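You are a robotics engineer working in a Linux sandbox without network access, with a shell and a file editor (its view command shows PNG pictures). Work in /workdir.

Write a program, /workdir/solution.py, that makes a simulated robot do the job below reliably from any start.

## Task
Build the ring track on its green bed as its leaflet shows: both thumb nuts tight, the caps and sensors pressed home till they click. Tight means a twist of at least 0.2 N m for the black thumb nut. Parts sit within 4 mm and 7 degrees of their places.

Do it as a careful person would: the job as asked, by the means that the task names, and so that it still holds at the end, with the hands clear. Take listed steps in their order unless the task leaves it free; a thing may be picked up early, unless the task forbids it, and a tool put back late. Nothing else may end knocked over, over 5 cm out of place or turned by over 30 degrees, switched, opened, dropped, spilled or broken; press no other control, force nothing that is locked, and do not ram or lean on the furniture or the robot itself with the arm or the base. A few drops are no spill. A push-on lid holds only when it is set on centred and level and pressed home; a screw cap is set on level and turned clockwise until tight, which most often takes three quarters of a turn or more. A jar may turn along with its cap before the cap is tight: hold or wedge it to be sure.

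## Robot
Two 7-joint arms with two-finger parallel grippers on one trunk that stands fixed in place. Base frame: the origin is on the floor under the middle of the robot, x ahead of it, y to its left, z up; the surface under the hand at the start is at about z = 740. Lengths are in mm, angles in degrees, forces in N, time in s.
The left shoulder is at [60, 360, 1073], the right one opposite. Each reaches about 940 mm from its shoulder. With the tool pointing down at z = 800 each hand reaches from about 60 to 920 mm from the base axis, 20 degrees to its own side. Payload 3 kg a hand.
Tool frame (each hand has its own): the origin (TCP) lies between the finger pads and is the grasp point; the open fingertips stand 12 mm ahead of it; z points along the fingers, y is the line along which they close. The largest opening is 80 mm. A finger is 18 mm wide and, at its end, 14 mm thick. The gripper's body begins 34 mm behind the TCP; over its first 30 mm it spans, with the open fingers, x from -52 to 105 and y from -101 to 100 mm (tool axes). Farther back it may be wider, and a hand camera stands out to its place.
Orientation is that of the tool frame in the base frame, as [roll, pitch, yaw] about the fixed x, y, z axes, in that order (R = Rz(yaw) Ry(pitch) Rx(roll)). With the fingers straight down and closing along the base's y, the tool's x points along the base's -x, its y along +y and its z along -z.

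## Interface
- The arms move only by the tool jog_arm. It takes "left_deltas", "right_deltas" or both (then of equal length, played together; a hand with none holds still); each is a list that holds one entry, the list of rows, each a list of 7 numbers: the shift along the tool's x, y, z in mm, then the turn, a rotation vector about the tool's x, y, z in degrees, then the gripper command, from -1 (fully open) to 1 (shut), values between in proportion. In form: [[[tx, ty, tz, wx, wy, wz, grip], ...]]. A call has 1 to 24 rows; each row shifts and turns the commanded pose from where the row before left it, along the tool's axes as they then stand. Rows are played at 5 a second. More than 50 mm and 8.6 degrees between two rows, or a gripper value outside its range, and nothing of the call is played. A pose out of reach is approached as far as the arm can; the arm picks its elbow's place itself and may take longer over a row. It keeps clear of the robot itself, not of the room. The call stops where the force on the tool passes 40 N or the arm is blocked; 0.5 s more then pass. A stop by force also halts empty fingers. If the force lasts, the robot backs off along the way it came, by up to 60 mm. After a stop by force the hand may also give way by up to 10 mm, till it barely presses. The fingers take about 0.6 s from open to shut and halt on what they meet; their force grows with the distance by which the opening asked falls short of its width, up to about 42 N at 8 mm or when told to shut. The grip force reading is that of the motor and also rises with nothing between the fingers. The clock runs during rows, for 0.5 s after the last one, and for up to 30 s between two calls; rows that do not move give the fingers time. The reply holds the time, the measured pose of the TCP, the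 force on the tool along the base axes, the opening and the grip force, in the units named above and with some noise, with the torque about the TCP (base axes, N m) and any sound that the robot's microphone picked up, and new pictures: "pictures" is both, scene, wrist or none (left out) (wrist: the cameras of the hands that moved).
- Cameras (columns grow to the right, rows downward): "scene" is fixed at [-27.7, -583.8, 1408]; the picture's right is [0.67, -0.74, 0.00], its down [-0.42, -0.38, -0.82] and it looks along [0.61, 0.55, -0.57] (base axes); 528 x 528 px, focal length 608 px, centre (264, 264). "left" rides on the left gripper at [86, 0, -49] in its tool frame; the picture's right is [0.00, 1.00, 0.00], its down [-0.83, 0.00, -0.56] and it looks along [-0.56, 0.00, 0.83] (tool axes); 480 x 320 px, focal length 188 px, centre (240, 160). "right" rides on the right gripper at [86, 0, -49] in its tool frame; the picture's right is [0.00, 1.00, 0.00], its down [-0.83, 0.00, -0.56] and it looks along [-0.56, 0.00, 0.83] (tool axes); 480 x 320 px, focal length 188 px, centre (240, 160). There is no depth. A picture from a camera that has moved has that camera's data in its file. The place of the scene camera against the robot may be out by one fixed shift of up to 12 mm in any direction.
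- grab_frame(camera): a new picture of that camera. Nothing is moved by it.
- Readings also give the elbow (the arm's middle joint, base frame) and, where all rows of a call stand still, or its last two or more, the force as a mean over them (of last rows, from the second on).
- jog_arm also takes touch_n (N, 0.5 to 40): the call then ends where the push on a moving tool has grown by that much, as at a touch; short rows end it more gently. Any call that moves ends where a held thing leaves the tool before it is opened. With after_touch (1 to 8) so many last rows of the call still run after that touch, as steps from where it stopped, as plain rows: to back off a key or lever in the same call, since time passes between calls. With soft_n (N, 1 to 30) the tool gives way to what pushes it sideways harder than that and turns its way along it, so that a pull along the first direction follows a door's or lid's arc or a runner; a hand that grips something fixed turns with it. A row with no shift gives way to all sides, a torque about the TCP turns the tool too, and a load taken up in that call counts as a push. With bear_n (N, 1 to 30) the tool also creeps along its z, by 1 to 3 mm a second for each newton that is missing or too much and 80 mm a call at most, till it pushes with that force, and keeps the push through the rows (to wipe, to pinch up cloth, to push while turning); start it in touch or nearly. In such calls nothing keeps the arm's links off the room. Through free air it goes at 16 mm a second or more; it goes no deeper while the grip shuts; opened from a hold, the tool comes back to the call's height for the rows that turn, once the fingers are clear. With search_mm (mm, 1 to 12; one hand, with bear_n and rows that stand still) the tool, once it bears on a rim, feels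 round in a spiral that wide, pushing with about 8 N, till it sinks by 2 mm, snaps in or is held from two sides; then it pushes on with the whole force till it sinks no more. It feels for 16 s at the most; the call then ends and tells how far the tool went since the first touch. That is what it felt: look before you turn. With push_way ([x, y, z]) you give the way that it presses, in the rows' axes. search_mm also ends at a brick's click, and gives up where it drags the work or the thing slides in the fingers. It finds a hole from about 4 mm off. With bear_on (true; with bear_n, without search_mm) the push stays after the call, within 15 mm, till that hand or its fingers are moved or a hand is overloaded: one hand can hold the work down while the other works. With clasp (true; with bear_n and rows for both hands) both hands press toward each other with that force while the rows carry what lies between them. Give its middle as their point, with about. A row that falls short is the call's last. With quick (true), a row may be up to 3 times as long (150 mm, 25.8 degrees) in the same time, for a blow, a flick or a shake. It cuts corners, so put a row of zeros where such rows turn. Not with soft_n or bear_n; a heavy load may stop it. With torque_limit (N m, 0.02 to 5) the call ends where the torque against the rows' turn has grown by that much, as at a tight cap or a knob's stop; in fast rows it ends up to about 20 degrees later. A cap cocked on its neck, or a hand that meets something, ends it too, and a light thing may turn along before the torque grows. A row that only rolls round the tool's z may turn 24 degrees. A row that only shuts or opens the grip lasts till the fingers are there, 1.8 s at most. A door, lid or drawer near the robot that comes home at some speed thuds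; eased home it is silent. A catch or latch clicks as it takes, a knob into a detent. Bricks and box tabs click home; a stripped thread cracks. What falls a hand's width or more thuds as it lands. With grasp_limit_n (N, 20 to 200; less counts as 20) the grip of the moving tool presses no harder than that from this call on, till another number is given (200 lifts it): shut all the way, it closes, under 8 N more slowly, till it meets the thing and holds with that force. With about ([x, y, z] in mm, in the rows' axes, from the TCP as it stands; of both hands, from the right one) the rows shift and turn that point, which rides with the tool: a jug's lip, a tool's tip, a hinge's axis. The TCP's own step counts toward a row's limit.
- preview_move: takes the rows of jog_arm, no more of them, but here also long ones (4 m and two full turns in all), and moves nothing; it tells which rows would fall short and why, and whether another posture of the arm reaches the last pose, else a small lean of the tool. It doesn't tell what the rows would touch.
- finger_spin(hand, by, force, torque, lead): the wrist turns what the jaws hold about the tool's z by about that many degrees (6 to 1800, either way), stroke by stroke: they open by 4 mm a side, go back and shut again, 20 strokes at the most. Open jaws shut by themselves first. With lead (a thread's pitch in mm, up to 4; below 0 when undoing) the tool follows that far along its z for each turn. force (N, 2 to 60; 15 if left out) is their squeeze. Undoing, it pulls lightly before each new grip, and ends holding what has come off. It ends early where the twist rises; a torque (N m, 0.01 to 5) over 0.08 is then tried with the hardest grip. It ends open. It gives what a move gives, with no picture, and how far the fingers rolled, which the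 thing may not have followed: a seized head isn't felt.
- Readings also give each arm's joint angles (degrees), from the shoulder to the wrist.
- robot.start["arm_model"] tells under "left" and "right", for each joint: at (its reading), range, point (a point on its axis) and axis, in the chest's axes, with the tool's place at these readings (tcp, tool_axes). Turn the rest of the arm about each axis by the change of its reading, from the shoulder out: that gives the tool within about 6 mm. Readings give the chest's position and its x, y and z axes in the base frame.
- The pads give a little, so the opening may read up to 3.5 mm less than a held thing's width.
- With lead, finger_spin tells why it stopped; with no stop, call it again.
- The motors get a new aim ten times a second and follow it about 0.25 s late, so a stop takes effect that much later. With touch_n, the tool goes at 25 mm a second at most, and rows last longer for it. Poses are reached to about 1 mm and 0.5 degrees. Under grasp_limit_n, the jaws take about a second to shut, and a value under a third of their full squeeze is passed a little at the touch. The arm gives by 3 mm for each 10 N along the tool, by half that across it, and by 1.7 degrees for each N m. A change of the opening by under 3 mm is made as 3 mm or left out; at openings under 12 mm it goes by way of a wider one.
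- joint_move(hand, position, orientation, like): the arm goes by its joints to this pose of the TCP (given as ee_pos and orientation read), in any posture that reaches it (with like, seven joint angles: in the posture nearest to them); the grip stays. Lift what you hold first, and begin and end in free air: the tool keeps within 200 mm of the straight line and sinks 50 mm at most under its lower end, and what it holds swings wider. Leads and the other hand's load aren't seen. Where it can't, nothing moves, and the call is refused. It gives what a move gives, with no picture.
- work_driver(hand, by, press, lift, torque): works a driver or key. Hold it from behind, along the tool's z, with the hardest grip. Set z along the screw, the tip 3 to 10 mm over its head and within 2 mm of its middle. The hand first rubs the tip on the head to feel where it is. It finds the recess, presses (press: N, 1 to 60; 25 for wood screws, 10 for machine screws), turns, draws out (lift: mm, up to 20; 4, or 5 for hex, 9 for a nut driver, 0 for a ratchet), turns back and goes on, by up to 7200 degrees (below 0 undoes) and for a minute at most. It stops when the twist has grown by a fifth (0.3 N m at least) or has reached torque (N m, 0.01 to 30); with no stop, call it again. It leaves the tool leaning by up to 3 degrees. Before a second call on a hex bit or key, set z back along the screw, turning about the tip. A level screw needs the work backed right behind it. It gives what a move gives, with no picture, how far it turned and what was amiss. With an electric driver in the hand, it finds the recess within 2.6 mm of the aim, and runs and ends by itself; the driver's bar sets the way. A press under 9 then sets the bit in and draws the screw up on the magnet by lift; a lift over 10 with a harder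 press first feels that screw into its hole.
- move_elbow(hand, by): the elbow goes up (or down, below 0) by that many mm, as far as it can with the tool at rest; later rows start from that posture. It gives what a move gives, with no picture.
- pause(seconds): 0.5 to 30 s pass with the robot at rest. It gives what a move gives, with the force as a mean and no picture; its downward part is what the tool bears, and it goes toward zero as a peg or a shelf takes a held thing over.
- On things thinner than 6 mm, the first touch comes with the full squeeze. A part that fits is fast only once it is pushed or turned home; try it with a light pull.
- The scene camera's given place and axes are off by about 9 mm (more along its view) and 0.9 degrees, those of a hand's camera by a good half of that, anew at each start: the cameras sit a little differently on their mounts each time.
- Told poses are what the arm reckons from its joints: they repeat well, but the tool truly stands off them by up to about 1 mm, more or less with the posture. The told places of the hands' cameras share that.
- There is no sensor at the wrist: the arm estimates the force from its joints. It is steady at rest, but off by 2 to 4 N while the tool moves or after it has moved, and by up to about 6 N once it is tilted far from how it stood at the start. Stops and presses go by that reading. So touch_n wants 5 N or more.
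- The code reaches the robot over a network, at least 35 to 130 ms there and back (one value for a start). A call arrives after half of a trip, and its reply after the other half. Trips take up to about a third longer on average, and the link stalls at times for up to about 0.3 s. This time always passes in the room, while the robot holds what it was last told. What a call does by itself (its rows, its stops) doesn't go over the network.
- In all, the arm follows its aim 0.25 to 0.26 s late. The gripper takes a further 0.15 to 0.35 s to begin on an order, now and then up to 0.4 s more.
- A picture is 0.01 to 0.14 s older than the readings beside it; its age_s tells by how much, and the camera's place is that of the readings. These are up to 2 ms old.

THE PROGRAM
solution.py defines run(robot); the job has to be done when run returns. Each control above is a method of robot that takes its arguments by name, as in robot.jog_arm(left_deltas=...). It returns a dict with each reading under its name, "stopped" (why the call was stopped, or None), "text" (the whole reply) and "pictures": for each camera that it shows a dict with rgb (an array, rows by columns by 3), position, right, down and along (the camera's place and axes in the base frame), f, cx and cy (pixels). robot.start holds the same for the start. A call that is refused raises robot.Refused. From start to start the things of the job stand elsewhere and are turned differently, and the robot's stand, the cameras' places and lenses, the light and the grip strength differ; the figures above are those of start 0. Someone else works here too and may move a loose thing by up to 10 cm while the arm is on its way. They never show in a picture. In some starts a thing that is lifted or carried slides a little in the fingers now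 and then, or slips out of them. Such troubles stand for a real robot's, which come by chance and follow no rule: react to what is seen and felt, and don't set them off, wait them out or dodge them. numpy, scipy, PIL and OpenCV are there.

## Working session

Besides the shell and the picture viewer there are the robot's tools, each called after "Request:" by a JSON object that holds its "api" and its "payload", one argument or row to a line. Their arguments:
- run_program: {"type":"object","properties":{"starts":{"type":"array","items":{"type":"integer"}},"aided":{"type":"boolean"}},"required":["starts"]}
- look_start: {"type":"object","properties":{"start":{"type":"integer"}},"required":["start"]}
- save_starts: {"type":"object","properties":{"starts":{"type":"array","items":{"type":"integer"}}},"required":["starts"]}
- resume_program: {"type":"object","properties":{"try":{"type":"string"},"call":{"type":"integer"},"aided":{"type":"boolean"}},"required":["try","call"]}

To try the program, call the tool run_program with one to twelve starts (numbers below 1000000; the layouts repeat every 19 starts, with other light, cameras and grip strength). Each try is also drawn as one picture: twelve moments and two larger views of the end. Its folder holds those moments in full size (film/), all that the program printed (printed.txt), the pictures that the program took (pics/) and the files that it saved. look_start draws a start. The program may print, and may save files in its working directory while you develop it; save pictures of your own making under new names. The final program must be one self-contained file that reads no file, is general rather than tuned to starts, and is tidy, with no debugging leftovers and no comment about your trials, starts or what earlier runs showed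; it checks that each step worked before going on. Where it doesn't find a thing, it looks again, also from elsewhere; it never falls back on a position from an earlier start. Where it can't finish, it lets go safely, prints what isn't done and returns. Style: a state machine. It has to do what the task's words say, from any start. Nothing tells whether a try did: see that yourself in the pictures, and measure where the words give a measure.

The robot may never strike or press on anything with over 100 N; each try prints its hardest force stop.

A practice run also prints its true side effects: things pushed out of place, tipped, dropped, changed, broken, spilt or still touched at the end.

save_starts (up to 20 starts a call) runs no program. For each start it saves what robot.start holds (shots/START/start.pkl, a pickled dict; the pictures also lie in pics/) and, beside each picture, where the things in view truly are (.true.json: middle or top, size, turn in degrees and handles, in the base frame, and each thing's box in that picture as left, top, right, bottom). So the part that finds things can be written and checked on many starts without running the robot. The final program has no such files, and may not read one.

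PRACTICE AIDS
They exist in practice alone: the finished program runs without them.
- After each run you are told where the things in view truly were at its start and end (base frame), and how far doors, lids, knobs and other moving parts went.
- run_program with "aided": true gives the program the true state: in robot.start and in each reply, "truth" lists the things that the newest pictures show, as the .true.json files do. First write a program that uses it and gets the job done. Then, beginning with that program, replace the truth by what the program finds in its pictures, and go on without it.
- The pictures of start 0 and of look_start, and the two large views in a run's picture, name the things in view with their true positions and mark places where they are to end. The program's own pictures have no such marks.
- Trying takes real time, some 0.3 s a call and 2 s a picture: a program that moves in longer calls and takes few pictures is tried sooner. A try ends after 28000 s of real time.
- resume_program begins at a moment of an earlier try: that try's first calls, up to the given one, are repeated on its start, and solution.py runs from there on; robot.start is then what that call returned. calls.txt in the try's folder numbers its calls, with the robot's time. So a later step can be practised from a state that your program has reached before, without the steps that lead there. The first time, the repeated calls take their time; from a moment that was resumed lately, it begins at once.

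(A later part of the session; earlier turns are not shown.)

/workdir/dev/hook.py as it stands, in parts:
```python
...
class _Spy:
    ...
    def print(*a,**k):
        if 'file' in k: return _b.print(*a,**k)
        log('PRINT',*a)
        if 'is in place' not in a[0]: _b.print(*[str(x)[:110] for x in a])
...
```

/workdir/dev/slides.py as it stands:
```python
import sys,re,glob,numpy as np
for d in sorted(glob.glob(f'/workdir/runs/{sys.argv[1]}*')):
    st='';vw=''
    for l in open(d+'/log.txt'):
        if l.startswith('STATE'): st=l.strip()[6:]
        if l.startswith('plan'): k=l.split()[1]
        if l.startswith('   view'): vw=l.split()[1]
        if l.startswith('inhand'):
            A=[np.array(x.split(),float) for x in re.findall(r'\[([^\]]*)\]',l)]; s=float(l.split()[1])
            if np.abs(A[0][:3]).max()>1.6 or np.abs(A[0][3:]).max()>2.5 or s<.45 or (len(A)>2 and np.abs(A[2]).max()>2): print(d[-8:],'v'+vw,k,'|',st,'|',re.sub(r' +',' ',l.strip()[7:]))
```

```bash
cd /workdir && for s in 98 99; do grep -E "^(plan|found|PRINT|STATE (search|recover|press))" runs/019_start$s/log.txt | grep -v "is in place" | cut -c1-330; echo; done; python dev/slides.py 019
```

```text
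found spring[176. -71.  40.] spring[180. -22.  40.] rail[-323.   16.    4.] chute[-247.   37.   10.] carrier[-153.  -79.   27.] coil[309. 114.  20.] nut[252. -12.   9.] weight[ 107. -164.    9.] weight[29. 82.  9.] nut[132. 114.   9.] sensor[355.  54.   8.] stop[326. -69.   7.] sensor[-61.  98.   8.] cap[ 168. -127.    6.] cap[ 
plan coil [309. 114.  20.] final right cost 4.0 leans 10 10 [ 0. -0. 37.]  1s
STATE search coil call 87
found coil[  10. -179.   20.] tilt0 missing [] clutter [ 363. -197.] [364. 143.] [364. 191.] 1s
plan coil [  10. -179.   20.] final left cost 1.1 leans 0 0 [ 0.  0. 37.]  0s
plan spring [180. -22.  40.] final left cost 0.4 leans 2 12 [ 0.  0. 59.]  0s
plan spring [176. -71.  40.] final left cost 0.4 leans 2 12 [-0.  0. 59.]  0s
plan weight [ 107. -164.    9.] final left cost 3.6 leans 0 0 [ 0.  0. 16.]  2s
plan weight [29. 82.  9.] final left cost 3.3 leans 0 0 [-0. -0. 16.]  1s
plan cap [ -48. -106.    6.] final left cost 3.1 leans 0 0 [ 0.  -0.  13.5]  1s
plan cap [ 168. -127.    6.] final left cost 3.2 leans 0 0 [ 0.   0.  13.5]  0s
plan carrier [-153.  -79.   27.] final left cost 0.5 leans 0 0 [ 0.  0. 27.]  0s
plan chute [-247.   37.   10.] final left cost 1.6 leans 0 0 [-0.   0.  13.5]  0s
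plan rail [-323.   16.    4.] final left cost 12.2 leans 10 10 [-60.   0.  15.]  0s
plan nut [252. -12.   9.] final left cost 6.1 leans 0 0 [ 0.  0. 14.]  0s
plan nut [132. 114.   9.] ASIDE to [   0. -160.] right cost 7.1 leans 10 10 [-0. -0. 15.]  1s
STATE search right nut call 364
found nut[   0. -160.    9.] tilt0 missing [] clutter [ 363. -197.] [364. 143.] [364. 191.] 2s
plan nut [   0. -160.    9.] final left cost 5.4 leans 0 0 [-0.  0. 14.]  0s
plan stop [326. -69.   7.] final right cost 4.7 leans 0 0 [ 0.  -0.   0.3]  0s
plan sensor [355.  54.   8.] final right cost 20.3 leans 30 60 [ 8.8 -0.  24. ] UNREACHABLE 0s
plan sensor [355.  54.   8.] final right cost 22.2 leans 30 60 [-8.8  0.  24. ] UNREACHABLE 0s
plan sensor [355.  54.   8.] ASIDE to [300.   26.5] right cost 8.2 leans 0 0 [-5.7  0.  10. ]  6s
STATE search left sensor call 438
found sensor[301.  10.   8.] tilt90 missing [] clutter [ 363. -197.] [364. 191.] [364.  18.] 12s
plan sensor [301.  10.   8.] final left cost 16.3 leans 30 60 [ 8.8 -0.  24. ]  1s
plan sensor [-61.  98.   8.] ASIDE to [ -14.3 -151.8] left cost 14.8 leans 10 10 [-5.1 -5.1 16.5]  7s
STATE search right sensor call 488
found sensor[  -0. -162.    8.] tilt90 missing [] clutter [ 363. -197.] [364. 191.] [364.  18.] 5s
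plan sensor [  -0. -162.    8.] final right cost 18.5 leans 30 60 [-8.8  0.  24. ]  0s
PRINT The ring track is built.

found spring[176. -70.  40.] spring[179. -22.  40.] rail[-318.  -19.    4.] chute[-232.   -4.   10.] carrier[-100. -136.   27.] coil[269. 190.  20.] stop[  95. -157.    7.] nut[53. 75.  9.] weight[ 73. -81.   9.] nut[142.  46.   9.] sensor[   4. -133.    8.] weight[274. -23.   9.] cap[ 227. -159.    6.] cap[223. -10.   6.] senso
plan nut [53. 75.  9.] ASIDE to [ 280. -100.] left cost 3.9 leans 0 0 [ 0.  0. 14.]  2s
STATE search coil call 66
found nut[ 280. -100.    9.] tilt0 missing [] clutter [ 361. -153.] [362. -48.] [363.  18.] 1s
plan nut [142.  46.   9.] ASIDE to [-250. -180.] left cost 8.5 leans 0 0 [-0.  0. 14.]  1s
STATE search coil call 91
found nut[-250. -179.    9.] tilt0 missing [] clutter [ 361. -153.] [362. -48.] [363.  18.] 2s
plan sensor [-4. 79.  8.] ASIDE to [-165.7 -188.2] left cost 12.7 leans 0 0 [ 4.   4.  16.5]  6s
STATE search coil call 115
found sensor[-182. -182.    8.] tilt90 missing [] clutter [ 361. -153.] [362. -48.] [363.  18.] 1s
plan coil [269. 190.  20.] final right cost 7.9 leans 20 20 [ 0. -0. 37.]  0s
plan spring [179. -22.  40.] final left cost 0.9 leans 1 12 [ 0.  0. 59.]  0s
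plan spring [176. -70.  40.] final left cost 0.4 leans 3 12 [ 0. -0. 59.]  0s
plan weight [ 73. -81.   9.] final left cost 3.6 leans 0 0 [ 0.  0. 16.]  2s
plan weight [274. -23.   9.] final left cost 3.9 leans 0 0 [ 0.  0. 16.]  1s
plan cap [ 227. -159.    6.] final left cost 3.1 leans 0 0 [-0.  -0.  13.5]  1s
plan cap [223. -10.   6.] final left cost 3.9 leans 0 0 [-0.   0.  13.5]  0s
plan carrier [-100. -136.   27.] final left cost 1.0 leans 0 0 [-0.  0. 27.]  0s
plan chute [-232.   -4.   10.] final left cost 1.6 leans 0 0 [-0.   0.  13.3]  0s
plan rail [-318.  -19.    4.] final left cost 8.7 leans 0 0 [-60.    0.   13.3]  0s
plan nut [ 280. -100.    9.] final left cost 4.9 leans 0 0 [ 0.  0. 14.]  0s
plan nut [-250. -179.    9.] final left cost 5.2 leans 0 0 [ 0.  0. 14.]  0s
plan stop [  95. -157.    7.] final left cost 3.4 leans 0 0 [ 0.   0.  13.5]  0s
plan sensor [-182. -182.    8.] final left cost 15.4 leans 30 60 [ 8.8 -0.  24. ]  1s
plan sensor [   4. -133.    8.] final right cost 18.6 leans 30 60 [ 8.8  0.  24. ]  0s
PRINT The ring track is built.

_start98 v28 coil | insert coil call 63 | 0.79 [-0.3 -0. 9.8 0.1 24.2 -0. ] true [ 3. -0. 17.] tilt 0 err [ 7. -0. 7.]
_start98 v29 coil | carry coil call 70 | 0.81 [ 4.3 -0. -8.9 -0. -23.9 0. ] true [ 3. 0. 16.] tilt 0 err [ 1. -0. 1.]
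_start98 v32 coil | insert coil call 72 | 0.76 [-0.2 0. 9.8 -0. 24.2 0. ] true [ 3. 0. 16.] tilt 0 err [ 7. -0. 7.]
_start98 v33 coil | carry coil call 79 | 0.76 [ 4.1 -0. -9. -0.1 -23.9 0.1] true [ 3. -0. 16.] tilt 0 err [1. 0. 1.]
_start99 v49 coil | insert coil call 134 | 0.58 [-0.7 0.1 2.5 -0.1 7.9 0. ] true [ 5. -0. 15.] tilt 1 err [2. 0. 2.]
_start99 v54 spring | carry left spring call 157 | 0.71 [ 0.9 0.1 0.4 -0.2 0.7 -0.2] true [-2. 1. 26.] tilt 3 err [ 3. -0. -1.]
_start99 v62 spring | carry right spring call 179 | 0.72 [ 0.3 0.2 0. -0.1 0.7 -0.2] true [-2. 1. 26.] tilt 3 err [ 3. -1. -1.]
_start99 v63 spring | insert right spring call 181 | 0.66 [-0. -0.1 -0. -0.1 -0.1 0.1] true [-2. 0. 26.] tilt 12 err [ 3. 0. -1.]
_start99 v81 weight | insert right weight call 227 | 0.36 [-0.2 0. -0.1 0. -0. -0. ] true [-0. 1. 8.] tilt 0 err [-1. -1. 0.]
_start99 v95 cap | insert right cap call 272 | 0.00 [ 0. 0. 0. -0. -0. -0.] true [183. 50. 21.] tilt 0 err [-182. -50. -14.]
_start99 v125 nut | insert left nut call 362 | 0.53 [-0.7 -0.1 5.4 0. -0.9 0. ] true [-1. 1. 11.] tilt 0 err [ 1. -1. 0.]
_start99 v156 sensor | insert right sensor call 466 | 0.40 [-0.5 0. 0.2 -0. 1. 0. ] true [ 1. -0. 11.] tilt 0 err [0. 0. 0.]
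_start99 v157 sensor | insert right sensor call 466 | 0.32 [ 0. 0. 0. -0. -0. -0.] true [ 1. -0. 12.] tilt 1 err [ 0. -0. 0.]
```

View /workdir/runs/019_start99/film.png

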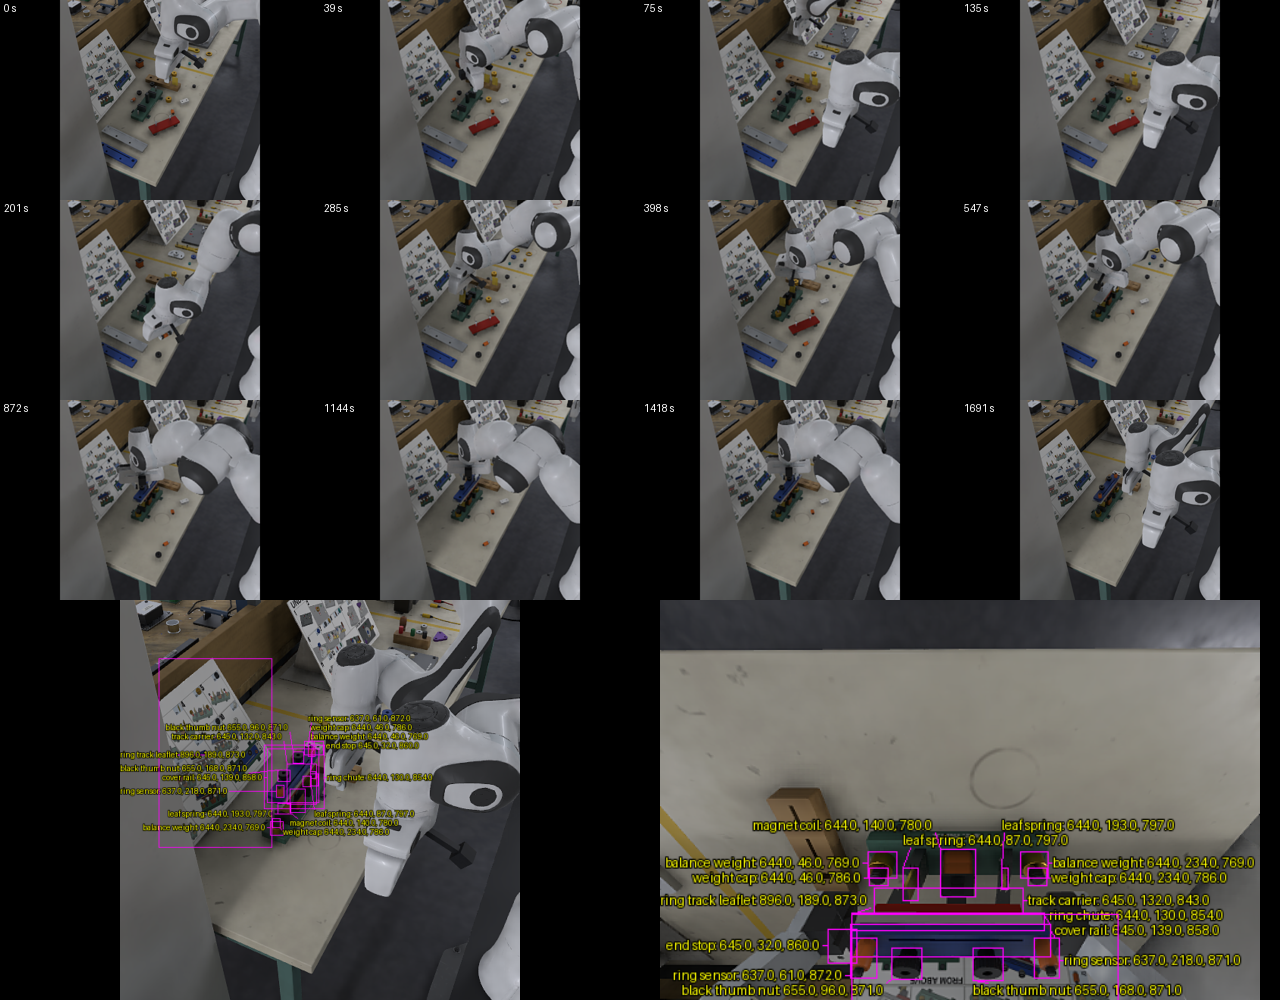

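```bash
cd /workdir && cat dev/rec.py; python dev/rec.py 019_start98 26 29 3; sed -n '/STATE insert left nut/,/STATE choose stop/p' runs/019_start99/log.txt | grep -v -E '^   (view|#.* w [0-9.]+$|#.*touch_n=10$)' | cut -c1-330
```

```text
import sys
exec(open('/workdir/dev/off.py').read())
run=sys.argv[1]; a,b=int(sys.argv[2]),int(sys.argv[3]); sc=float(sys.argv[4]) if len(sys.argv)>4 else 3
d=sorted(glob.glob(f'runs/*{run}'))[-1]; R=pickle.load(open(d+'/rec.pkl','rb')); ims=[]
for n in range(a,b+1):
    it={k:(KINDS[k].shape,T) for m,k,T in R if m==str(n)}
    try: v=rv(d.split('/')[-1],n)
    except IndexError: break
    ims.append(draw(v,list(it.values()),sc,crop=bool(it) and len(sys.argv)<6,pad=12))
sheet('rec',ims)
STATE insert left nut call 362
inhand 0.53 [-0.7 -0.1  5.4  0.  -0.9  0. ] true [-1.  1. 11.] tilt 0 err [ 1. -1.  0.]
inhand 0.51 [ 0.1 -0.  -0.1  0.  -0.2  0. ] true [-1.  1. 11.] tilt 1 err [-0. -1. -0.]
base rail 0.95 [ 0.2  0.7  0.   0.  -0.  -0.2]
seat [653.6 167.3 882.5] shift [ 0.8 -0.2  0. ]
   #366 jog l t609 [653.1 166.8 889.4] F [ 0.4 -0.3  5.6] w 24.1 touch_n=6
inhand 0.55 [ 0.2  0.  -0.1 -0.  -1.2 -0. ] true [-1.  1. 10.] tilt 0 err [ 0. -1.  1.]
STATE tighten left nut call 367
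   #368 fin l t675 [653.1 166.7 887.2] F [ 2.6  1.9 -0.6] w 38.3 by=1800 force=20 torque=0.35 lead=1.25 fingers rolled: 1120.0 strokes: 7
STATE tighten left nut call 368
   #369 fin l t737 [653.  166.8 884.3] F [ 1.   1.2 -0.9] w 38.3 by=1800 force=20 torque=0.35 lead=1.25 fingers rolled: 900.0 strokes: 6
STATE tighten left nut call 369
   #370 fin l t804 [653.6 167.2 885.1] F [2.4 0.3 1.3] w 38.3 by=1800 force=20 torque=0.35 lead=1.25 fingers rolled: 900.0 strokes: 6
STATE tighten left nut call 370
   #371 fin l t872 [652.3 167.7 885.2] F [1.1 0.2 0.2] w 39.4 by=1800 force=20 torque=0.35 lead=1.25 fingers rolled: 900.0 strokes: 6
STATE tighten left nut call 371
   #372 fin l t939 [653.6 167.2 885.7] F [ 1.8 -0.5  0.2] w 39.4 by=1800 force=20 torque=0.35 lead=1.25 fingers rolled: 900.0 strokes: 6
STATE tighten left nut call 372
   #373 fin l t989 [653.3 165.5 886.8] F [ 2.9 -0.1 -0.9] w 40.0 by=1800 force=20 torque=0.35 lead=1.25 fingers rolled: 411.0 strokes: 5 stopped: the twist at the wrist rose to the torque asked for
STATE check left nut call 374
refine nut 0.71 [ 0.1 -1.  -0.4  0.3 -0.   0. ]
PRINT The left nut is in place.
STATE choose right nut call 377
plan nut [-250. -179.    9.] final left cost 5.2 leans 0 0 [ 0.  0. 14.]  0s
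STATE approach right nut call 379
follow nut 0.79 [-0.4 -0.6 -0.  -0.  -0.   0.2]
follow nut 0.80 [ 0.1 -0.1 -0.1 -0.  -0.   0.7]
STATE grasp right nut call 384
STATE carry right nut call 387
inhand 0.78 [-0.4 -0.  -0.3 -0.1 -0.5 -0. ] true [-1.  0.  5.] tilt 0 err [ 1. -0. -0.]
STATE insert right nut call 389
inhand 0.50 [-0.1  0.1  0.1  0.1 -0.4  0. ] true [-1.  1.  5.] tilt 0 err [ 0. -1.  0.]
inhand 0.52 [-0.1 -0.   0.1 -0.  -0.4 -0. ] true [-1.  1.  5.] tilt 1 err [ 0. -1.  0.]
base rail 0.92 [ 0.3 -0.1 -0.   0.  -0.  -0.2]
seat [652.4  95.2 876.5] shift [-0.3 -0.4 -0. ]
   #393 jog l t1016 [652.9  95.1 883.8] F [ 0.5 -0.7  3.2] w 25.2 touch_n=6
inhand 0.47 [ 0.3  0.  -0.3 -0.  -0.1  0. ] true [-1.  1.  5.] tilt 0 err [ 1. -1.  0.]
STATE tighten right nut call 394
   #395 fin l t1082 [653.2  94.9 881.5] F [ 1.6 -1.3 -1.4] w 39.4 by=1800 force=20 torque=0.35 lead=1.25 fingers rolled: 1130.0 strokes: 7
STATE tighten right nut call 395
   #396 fin l t1144 [652.8  94.7 879.3] F [ 2.1 -0.4 -1.2] w 39.4 by=1800 force=20 torque=0.35 lead=1.25 fingers rolled: 900.0 strokes: 6
STATE tighten right nut call 396
   #397 fin l t1214 [652.4  94.6 880.1] F [ 2.4 -0.7 -0.5] w 40.3 by=1800 force=20 torque=0.35 lead=1.25 fingers rolled: 900.0 strokes: 6
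STATE tighten right nut call 397
   #398 fin l t1285 [652.   95.1 881.2] F [-0.2 -1.   2.2] w 40.0 by=1800 force=20 torque=0.35 lead=1.25 fingers rolled: 900.0 strokes: 6
STATE tighten right nut call 398
   #399 fin l t1346 [652.2  95.4 882.2] F [-0.3  0.3 -0.2] w 39.7 by=1800 force=20 torque=0.35 lead=1.25 fingers rolled: 720.0 strokes: 5
STATE tighten right nut call 399
   #400 fin l t1418 [652.4  94.7 882.1] F [-0.7  1.   1.4] w 38.6 by=1800 force=20 torque=0.35 lead=1.25 fingers rolled: 900.0 strokes: 6
STATE tighten right nut call 400
   #401 fin l t1489 [652.6  94.8 882.2] F [ 1.9 -1.5 -0.5] w 38.3 by=1800 force=20 torque=0.35 lead=1.25 fingers rolled: 900.0 strokes: 6
STATE tighten right nut call 401
   #402 fin l t1565 [652.4  94.3 883.2] F [ 0.4  0.1 -1. ] w 38.3 by=1800 force=20 torque=0.35 lead=1.25 fingers rolled: 755.0 strokes: 7 stopped: the twist at the wrist rose to the torque asked for
STATE check right nut call 403
refine nut 0.84 [-0.5 -1.5 -0.8  0.3 -0.  -0. ]
PRINT The right nut is in place.
STATE choose stop call 406
```

View /workdir/v/rec.png

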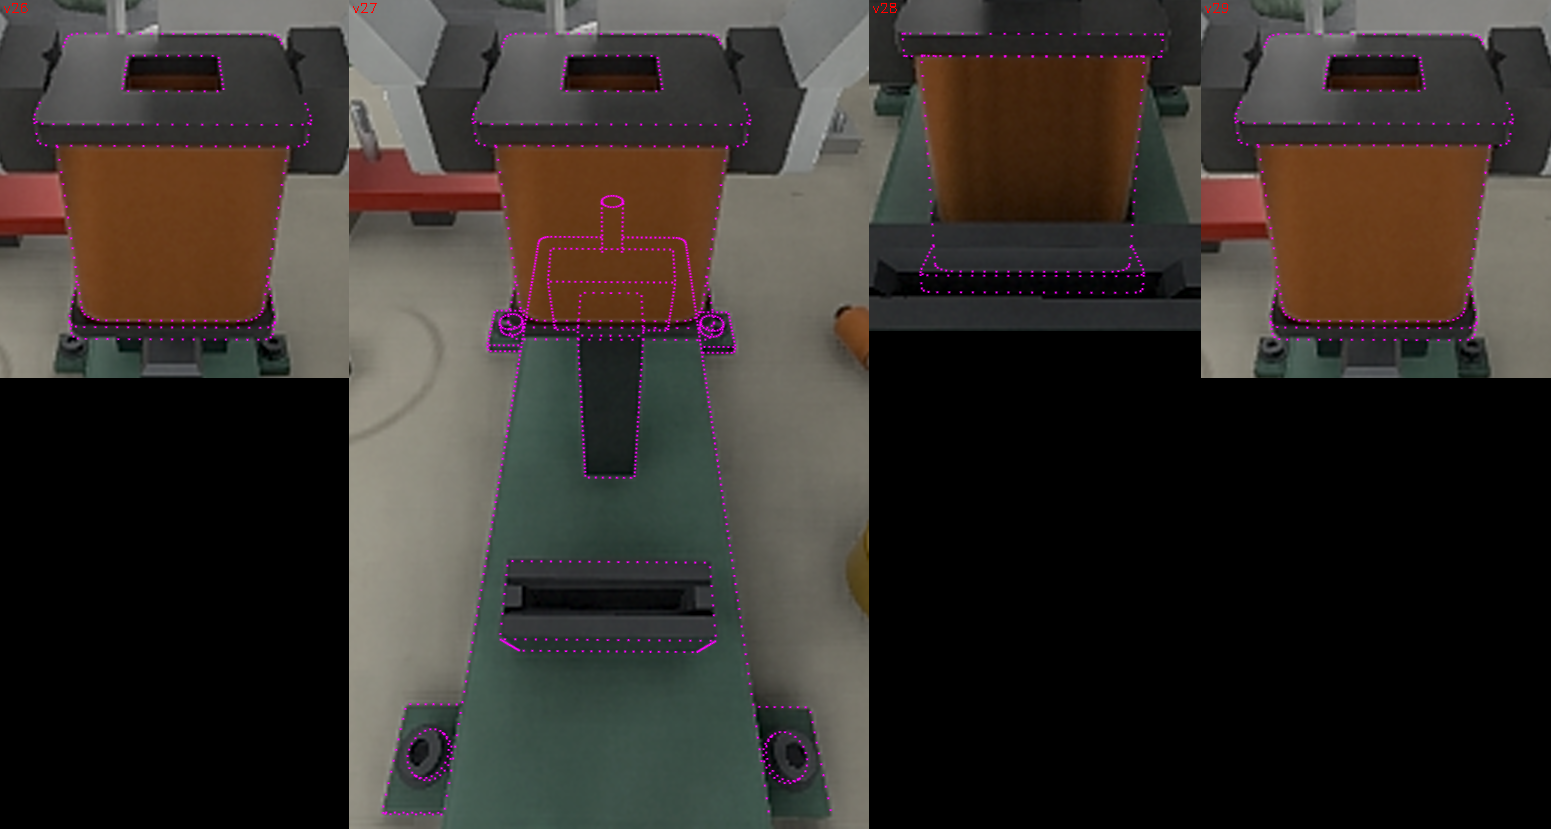

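```bash
cd /workdir && sed -n 392,400p runs/019_start99/calls.txt | cut -c1-200; cat > solution.py <<'E'
import numpy as np
def run(robot):
    def show(tag,r):
        g=r['left_grip_width']
        p=robot.grab_frame(camera='left')
        t=min([t for t in p['truth'] if 'nut' in t['name']],key=lambda t:abs(t['centre'][1]-95))
        print(tag,r['left_ee_pos'],r['left_orientation'][2],'M',r['left_moment'],'F',r['left_ft_force'],'w',g,r['left_finger_force'],'|',t['centre'],t['yaw'],[l for l in r['text'].split('\n') if l.startswith(('fing','stro','stop','heard'))])
    show('start',robot.start)
    for i in range(3): show('f20',robot.finger_spin(hand='left',by=150,force=20,torque=0.35,lead=1.25))
    for i in range(2): show('f40',robot.finger_spin(hand='left',by=150,force=40,torque=0.35,lead=1.25))
    for i in range(2): show('f60',robot.finger_spin(hand='left',by=150,force=60,torque=0.35,lead=1.25))
    show('shut',robot.jog_arm(left_deltas=[[[0,0,0,0,0,0,1]]*4]))
    for i in range(6): show('turn',robot.jog_arm(left_deltas=[[[0,0,0,0,0,1,1]]*2]))
    show('open',robot.jog_arm(left_deltas=[[[0,0,0,0,0,0,0]]*4]))
E
```

```text
392 1013.8 s jog_arm
393 1016.4 s jog_arm
394 1017.1 s jog_arm
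395 1082.3 s finger_spin
396 1143.7 s finger_spin
397 1213.5 s finger_spin
398 1284.9 s finger_spin
399 1345.5 s finger_spin
400 1417.5 s finger_spin
```

Request:
{"api": "resume_program", "payload": {
  "try": "019_start99",
  "call": 396,
  "aided": true
}}

```text
start 99: the program ran to its end; ended at 1291 s after 31 calls; force stops 0; side effects: none; picture: runs/020_start99/film.png
truly, at the start (base frame, mm): leaf spring middle [574.0, -36.0, 780.0], turned -90.0 degrees; leaf spring middle [622.0, -40.0, 780.0], turned -90.0 degrees; magnet coil middle [835.0, -129.0, 760.0], turned 67.0 degrees; balance weight middle [563.0, 67.0, 749.0], turned -178.0 degrees; balance weight middle [621.0, -135.0, 749.0], turned -97.0 degrees; track carrier middle [508.0, 239.0, 768.0], turned -126.0 degrees; ring chute middle [639.0, 372.0, 750.0], turned -5.0 degrees; cover rail middle [625.0, 459.0, 744.0], turned -5.0 degrees; end stop middle [487.0, 45.0, 747.0], turned 141.0 degrees; weight cap middle [634.0, -84.0, 746.0], turned 28.0 degrees; weight cap middle [485.0, -88.0, 746.0], turned -113.0 degrees; black thumb nut middle [719.0, 88.0, 749.0], turned -15.0 degrees; black thumb nut middle [690.0, -2.0, 749.0], turned 32.0 degrees; ring sensor middle [511.0, 135.0, 748.0], turned -56.0 degrees; ring sensor middle [723.0, 144.0, 748.0], turned 75.0 degrees; bending roller middle [509.0, -277.0, 747.0], turned -90.0 degrees
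truly, at the end (base frame, mm): leaf spring middle [644.0, 87.0, 797.0], turned -90.0 degrees; leaf spring middle [644.0, 193.0, 797.0], turned -90.0 degrees; magnet coil middle [644.0, 140.0, 780.0], turned 90.0 degrees; balance weight middle [644.0, 234.0, 769.0], turned -102.0 degrees; balance weight middle [644.0, 46.0, 769.0], turned -126.0 degrees; track carrier middle [644.0, 132.0, 843.0], turned -90.0 degrees; ring chute middle [644.0, 130.0, 854.0], turned -90.0 degrees; cover rail middle [644.0, 139.0, 858.0], turned -90.0 degrees; end stop middle [487.0, 45.0, 747.0], turned 141.0 degrees; weight cap middle [644.0, 46.0, 786.0], turned 45.0 degrees; weight cap middle [644.0, 234.0, 786.0], turned -137.0 degrees; black thumb nut middle [654.0, 168.0, 871.0], turned -37.0 degrees; black thumb nut middle [654.0, 96.0, 871.0], turned 116.0 degrees; ring sensor middle [511.0, 135.0, 748.0], turned -56.0 degrees; ring sensor middle [461.0, 321.0, 748.0], turned 151.0 degrees; ring track leaflet middle [896.0, 189.0, 873.0], turned -89.0 degrees
start [653.0, 94.9, 879.2] -65.8 M [0.1, 0.29, 0.08] F [2.1, -0.4, -1.2] w 39.4 0.0 | [654.0, 96.0, 872.0] -117.0 ['fingers rolled: 900.0', 'strokes: 6']
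f20 [653.0, 94.7, 878.7] -35.5 M [0.22, 0.09, -0.07] F [0.7, -0.9, 1.4] w 39.4 0.0 | [654.0, 96.0, 871.0] 130.0 ['fingers rolled: 150.0', 'strokes: 3']
f20 [653.2, 94.7, 879.1] -65.3 M [0.15, 0.21, 0.03] F [0.6, 0.2, 1.6] w 40.3 0.0 | [654.0, 96.0, 871.0] 129.0 ['fingers rolled: 150.0', 'strokes: 2']
f20 [652.3, 95.2, 879.7] -35.3 M [0.11, 0.52, 0.01] F [3.4, -0.6, 0.5] w 39.4 0.0 | [654.0, 96.0, 871.0] 126.0 ['fingers rolled: 150.0', 'strokes: 3']
f40 [653.0, 95.5, 880.0] -58.9 M [-0.07, 0.18, 0.0] F [1.6, 0.3, -0.9] w 39.4 0.2 | [654.0, 96.0, 871.0] 122.0 ['fingers rolled: 18.0', 'strokes: 2', 'stopped: the twist at the wrist rose to the torque asked for']
f40 [653.3, 95.4, 880.2] 45.0 M [0.09, 0.12, 0.05] F [1.5, 0.7, 0.0] w 38.3 0.1 | [653.0, 96.0, 871.0] 119.0 ['fingers rolled: 11.0', 'strokes: 2', 'stopped: the twist at the wrist rose to the torque asked for']
f60 [653.3, 95.2, 880.7] 39.6 M [0.24, 0.26, 0.0] F [1.8, 0.0, 1.4] w 38.6 0.0 | [654.0, 96.0, 871.0] 119.0 ['fingers rolled: 2.0', 'strokes: 2', 'stopped: the twist at the wrist rose to the torque asked for']
f60 [653.6, 95.3, 880.9] 44.2 M [0.21, 0.24, -0.1] F [1.6, -1.7, -0.1] w 39.1 0.0 | [654.0, 96.0, 871.0] 118.0 ['fingers rolled: 52.0', 'strokes: 2', 'stopped: the twist at the wrist rose to the torque asked for']
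shut [653.6, 95.2, 880.9] 44.3 M [0.32, 0.27, 0.01] F [1.2, -1.5, 0.8] w 24.1 30.5 | [654.0, 96.0, 871.0] 118.0 []
turn [653.5, 95.3, 881.0] 42.8 M [0.22, 0.22, 0.32] F [1.3, -2.3, 0.1] w 24.1 31.2 | [654.0, 96.0, 872.0] 117.0 []
turn [653.7, 95.7, 881.2] 40.8 M [0.14, 0.28, 0.44] F [1.9, -2.1, 0.8] w 24.4 30.5 | [654.0, 96.0, 872.0] 116.0 []
turn [653.8, 95.9, 881.3] 38.9 M [0.09, 0.29, 0.28] F [2.1, -1.2, 0.5] w 24.4 31.3 | [653.0, 96.0, 872.0] 116.0 []
turn [653.7, 95.9, 881.4] 36.6 M [0.15, 0.37, 0.29] F [3.1, -1.6, -0.1] w 24.6 30.9 | [653.0, 96.0, 872.0] 115.0 []
turn [653.7, 95.8, 881.4] 34.9 M [0.18, 0.34, 0.33] F [2.5, -2.4, 0.3] w 24.6 31.5 | [653.0, 96.0, 872.0] 115.0 []
turn [653.9, 95.8, 881.4] 32.8 M [0.35, 0.15, 0.36] F [1.6, -3.3, 0.2] w 24.9 30.8 | [653.0, 96.0, 872.0] 115.0 []
open [653.9, 95.8, 881.4] 32.0 M [0.31, 0.09, 0.04] F [0.7, -2.5, 0.6] w 40.0 0.0 | [654.0, 96.0, 871.0] 116.0 []
```

```bash
cd /workdir && cat dev/t_hand.py; cat dev/slides.py; sed -n '/STATE insert coil call 63/,/STATE search coil/p' runs/019_start98/log.txt | cut -c1-200 | head -40; sed -n '/STATE insert right cap/,/STATE choose carrier/p' runs/019_start99/log.txt | cut -c1-200;  python dev/rec.py 019_start99 93 97 4
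```

```text
exec(open('/workdir/dev/off.py').read())
ims=[]
for n,(yaw,w) in enumerate(((0,80),(-90,80),(-180,30),(80,30))):
    v=rv('014_start97',n+1); ims.append(draw(v,[(Shape([s]),shift(430,140,930)@turn(z=yaw)@DOWN) for s in hand_solids(w)],3,pad=10))
sheet('a',ims,1300)
import sys,re,glob,numpy as np
for d in sorted(glob.glob(f'/workdir/runs/{sys.argv[1]}*')):
    st='';vw=''
    for l in open(d+'/log.txt'):
        if l.startswith('STATE'): st=l.strip()[6:]
        if l.startswith('plan'): k=l.split()[1]
        if l.startswith('   view'): vw=l.split()[1]
        if l.startswith('inhand'):
            A=[np.array(x.split(),float) for x in re.findall(r'\[([^\]]*)\]',l)]; s=float(l.split()[1])
            if np.abs(A[0][:3]).max()>1.6 or np.abs(A[0][3:]).max()>2.5 or s<.45 or (len(A)>2 and np.abs(A[2]).max()>2): print(d[-8:],'v'+vw,k,'|',st,'|',re.sub(r' +',' ',l.strip()[7:]))
STATE insert coil call 63
   #64 jog r t112 [643.8 140.4 876.1] F [ 0.6  0.5 -1.8] w 37.2
   view 26
inhand 0.78 [ 0.4  0.  -0.2  0.   0.2 -0.1] true [ 3. -0. 17.] tilt 0 err [0. 0. 0.]
   #65 jog r t113 [643.9 140.3 863.8] F [ 0.4  1.4 -1.5] w 37.2
   #66 jog r t114 [644.  140.3 863.4] F [ 0.3  1.4 -1.6] w 37.2
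   view 27
inhand 0.79 [ 0.1  0.  -0.1 -0.   0.1 -0. ] true [ 2.  0. 17.] tilt 0 err [ 1. -0. -0.]
base bed 0.75 [ 0.2  0.4  0.   0.  -0.   0. ]
seat [644.  140.7 797.2] shift [ 0.4 -0.2  0. ]
   #67 jog r t120 [644.2 140.1 820. ] F [ 0.1  1.1 -1.6] w 37.2 touch_n=6
   #68 jog r t124 [643.9 139.9 796.8] F [-0.1  0.4 -0.4] w 37.2 touch_n=6 stopped in row 14 (right hand): TOUCH
   #69 jog r t125 [643.9 139.9 796.8] F [-0.2  0.1 -0.5] w 37.2
   view 28
inhand 0.79 [-0.3 -0.   9.8  0.1 24.2 -0. ] true [ 3. -0. 17.] tilt 0 err [ 7. -0.  7.]
   #70 jog r t128 [644.3 140.2 877. ] F [-1.   0.5 -2.1] w 37.2
STATE carry coil call 70
   #71 jog r t128 [644.3 140.2 876.8] F [-1.   0.6 -2. ] w 37.2
   view 29
inhand 0.81 [  4.3  -0.   -8.9  -0.  -23.9   0. ] true [ 3.  0. 16.] tilt 0 err [ 1. -0.  1.]
   #72 jog r t130 [643.6 140.9 876.3] F [-0.9  0.3 -2.1] w 37.2
STATE insert coil call 72
   #73 jog r t130 [643.6 140.9 876.4] F [-0.9  0.3 -2.1] w 37.2
   view 30
inhand 0.80 [-0.  0.  0. -0. -0. -0.] true [ 3. -0. 17.] tilt 0 err [ 1.  0. -0.]
   #74 jog r t132 [643.8 140.9 863.6] F [-0.9  0.  -2.2] w 37.2
   #75 jog r t133 [643.8 140.9 863.5] F [-0.9  0.  -2.2] w 37.2
   view 31
inhand 0.81 [ 0.1  0.1 -0.   0.   0.  -0. ] true [ 3. -0. 17.] tilt 0 err [ 1.  0. -0.]
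base bed 0.74 [-0.4  0.5  0.   0.  -0.   0. ]
seat [644.  141.3 797.1] shift [0.5 0.4 0. ]
   #76 jog r t136 [644.2 140.3 852.2] F [-0.7  0.  -2.7] w 37.2 touch_n=6 stopped in row 10 (right hand): TOUCH
   #77 jog r t141 [644.3 140.3 796.9] F [-6.2 -9.5  7.5] w 37.2 bear_n=8
   #78 jog r t142 [644.3 140.3 796.8] F [-2.1 -6.9  4.2] w 37.2
   view 32
inhand 0.76 [-0.2  0.   9.8 -0.  24.2  0. ] true [ 3.  0. 16.] tilt 0 err [ 7. -0.  7.]
   #79 jog r t145 [643.7 141.9 871.2] F [-0.3  0.2 -1.7] w 37.2
STATE carry coil call 79
   #80 jog r t146 [643.8 141.8 871.3] F [-0.4  0.2 -1.7] w 37.2
   view 33
STATE insert right cap call 272
   #273 jog l t462 [643.4  45.5 822.6] F [ 1.2  0.8 -0.2] w 17.1
   view 94
inhand 0.65 [ 0.5  0.  -0.2  0.   0.3  0. ] true [0. 1. 9.] tilt 1 err [ 0. -1. -1.]
   #274 jog l t463 [643.5  44.9 809. ] F [ 0.8 -0.4  1.1] w 17.1
   #275 jog l t464 [643.5  44.9 809. ] F [ 0.9 -0.4  1.1] w 17.1
   view 95
inhand 0.00 [ 0.  0.  0. -0. -0. -0.] true [183.  50.  21.] tilt 0 err [-182.  -50.  -14.]
base bed 0.56 [ 0.1  0.1 -0.   0.   0.  -0. ]
seat [643.3  44.8 794. ] shift [ 0.  -0.1 -0. ]
   #276 jog l t466 [643.3  45.7 800.8] F [ 0.5 -0.6  0.8] w 17.1 touch_n=6 stopped in row 9 (left hand): TOUCH
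   #277 jog l t468 [643.2  45.7 795.2] F [-4.4  3.4  7.8] w 17.1 bear_n=8
   #278 jog l t470 [643.3  45.8 794.9] F [-8.2  5.3 15.6] w 17.1 bear_n=15
   #279 jog l t473 [643.2  45.8 793.9] F [-11.7   7.8  23.8] w 17.1 bear_n=23 heard: snap
   #280 jog l t475 [643.4  45.4 793.1] F [1.  0.3 0.9] w 26.1
   #281 jog l t476 [643.5  44.9 823.5] F [2.9 0.5 1.1] w 26.1
STATE check right cap call 281
   #282 jog l t477 [643.5  44.8 823.2] F [3.  0.5 1.2] w 26.1
   view 96
   #283 jog l t478 [643.1  44.9 848.1] F [ 1.7 -1.5  0. ] w 60.0
   #284 jog l t479 [643.1  44.9 848. ] F [ 1.6 -1.6  0. ] w 60.0
   view 97
refine cap 0.53 [-0.3 -0.3  0.2  0.  -0.   0. ]
PRINT The right cap is in place.
STATE choose carrier call 284
```

View /workdir/v/rec.png

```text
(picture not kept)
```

```bash
cd /workdir && cat > solution.py <<'E'
import numpy as np
def run(robot):
    def show(tag,r):
        g=r['left_grip_width']
        p=robot.grab_frame(camera='left')
        t=min([t for t in p['truth'] if 'nut' in t['name']],key=lambda t:abs(t['centre'][1]-95))
        print(tag,r['left_ee_pos'],r['left_orientation'][2],'F',r['left_ft_force'],'w',g,r['left_finger_force'],'|',t['centre'],r['stopped'],[l for l in r['text'].split('\n') if not l.startswith(('left','right','chest','t:'))])
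    for i in range(4):
        r=robot.finger_spin(hand='left',by=-1800,force=40,torque=1,lead=-1.25); show('undo',r)
        if r['left_grip_width']<30: break
    print([k for k in r if not k.startswith(('left','right'))])
E
```

```text
(no output)
```

Request:
{"api": "resume_program", "payload": {
  "try": "019_start99",
  "call": 396,
  "aided": true
}}

```text
start 99: the program ran to its end; ended at 1307 s after 6 calls; force stops 0; side effects: rt nut1 is still touched; picture: runs/021_start99/film.png
truly, at the start (base frame, mm): leaf spring middle [574.0, -36.0, 780.0], turned -90.0 degrees; leaf spring middle [622.0, -40.0, 780.0], turned -90.0 degrees; magnet coil middle [835.0, -129.0, 760.0], turned 67.0 degrees; balance weight middle [563.0, 67.0, 749.0], turned -178.0 degrees; balance weight middle [621.0, -135.0, 749.0], turned -97.0 degrees; track carrier middle [508.0, 239.0, 768.0], turned -126.0 degrees; ring chute middle [639.0, 372.0, 750.0], turned -5.0 degrees; cover rail middle [625.0, 459.0, 744.0], turned -5.0 degrees; end stop middle [487.0, 45.0, 747.0], turned 141.0 degrees; weight cap middle [634.0, -84.0, 746.0], turned 28.0 degrees; weight cap middle [485.0, -88.0, 746.0], turned -113.0 degrees; black thumb nut middle [719.0, 88.0, 749.0], turned -15.0 degrees; black thumb nut middle [690.0, -2.0, 749.0], turned 32.0 degrees; ring sensor middle [511.0, 135.0, 748.0], turned -56.0 degrees; ring sensor middle [723.0, 144.0, 748.0], turned 75.0 degrees; bending roller middle [509.0, -277.0, 747.0], turned -90.0 degrees
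truly, at the end (base frame, mm): leaf spring middle [644.0, 87.0, 797.0], turned -90.0 degrees; leaf spring middle [644.0, 193.0, 797.0], turned -90.0 degrees; magnet coil middle [644.0, 140.0, 780.0], turned 90.0 degrees; balance weight middle [644.0, 234.0, 769.0], turned -102.0 degrees; balance weight middle [644.0, 46.0, 769.0], turned -126.0 degrees; track carrier middle [643.0, 132.0, 843.0], turned -90.0 degrees; ring chute middle [643.0, 130.0, 854.0], turned -90.0 degrees; cover rail middle [643.0, 139.0, 858.0], turned -90.0 degrees; end stop middle [487.0, 45.0, 747.0], turned 141.0 degrees; weight cap middle [644.0, 46.0, 786.0], turned 45.0 degrees; weight cap middle [644.0, 234.0, 786.0], turned -137.0 degrees; black thumb nut middle [653.0, 168.0, 871.0], turned -36.0 degrees; black thumb nut middle [653.0, 95.0, 885.0], turned -111.0 degrees; ring sensor middle [511.0, 135.0, 748.0], turned -56.0 degrees; ring sensor middle [461.0, 321.0, 748.0], turned 151.0 degrees; ring track leaflet middle [896.0, 189.0, 873.0], turned -89.0 degrees
undo [652.9, 94.5, 882.9] -114.9 F [2.9, -0.2, 0.8] w 40.0 0.0 | [654.0, 96.0, 875.0] None ['fingers rolled: -1030.0', 'strokes: 6']
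undo [653.0, 94.7, 885.7] -74.6 F [0.3, 0.4, -0.6] w 39.4 0.0 | [654.0, 96.0, 878.0] None ['fingers rolled: -760.0', 'strokes: 5']
undo [652.9, 94.6, 891.9] -74.2 F [0.6, 0.7, -0.5] w 24.4 30.5 | [653.0, 95.0, 885.0] it has come off its thread and is still held ['fingers rolled: -360.0', 'strokes: 3', 'stopped: it has come off its thread and is still held']
['stopped', 'text', 't', 'chest position', 'chest axes', 'fingers rolled', 'strokes', 'truth', 'pictures']
```

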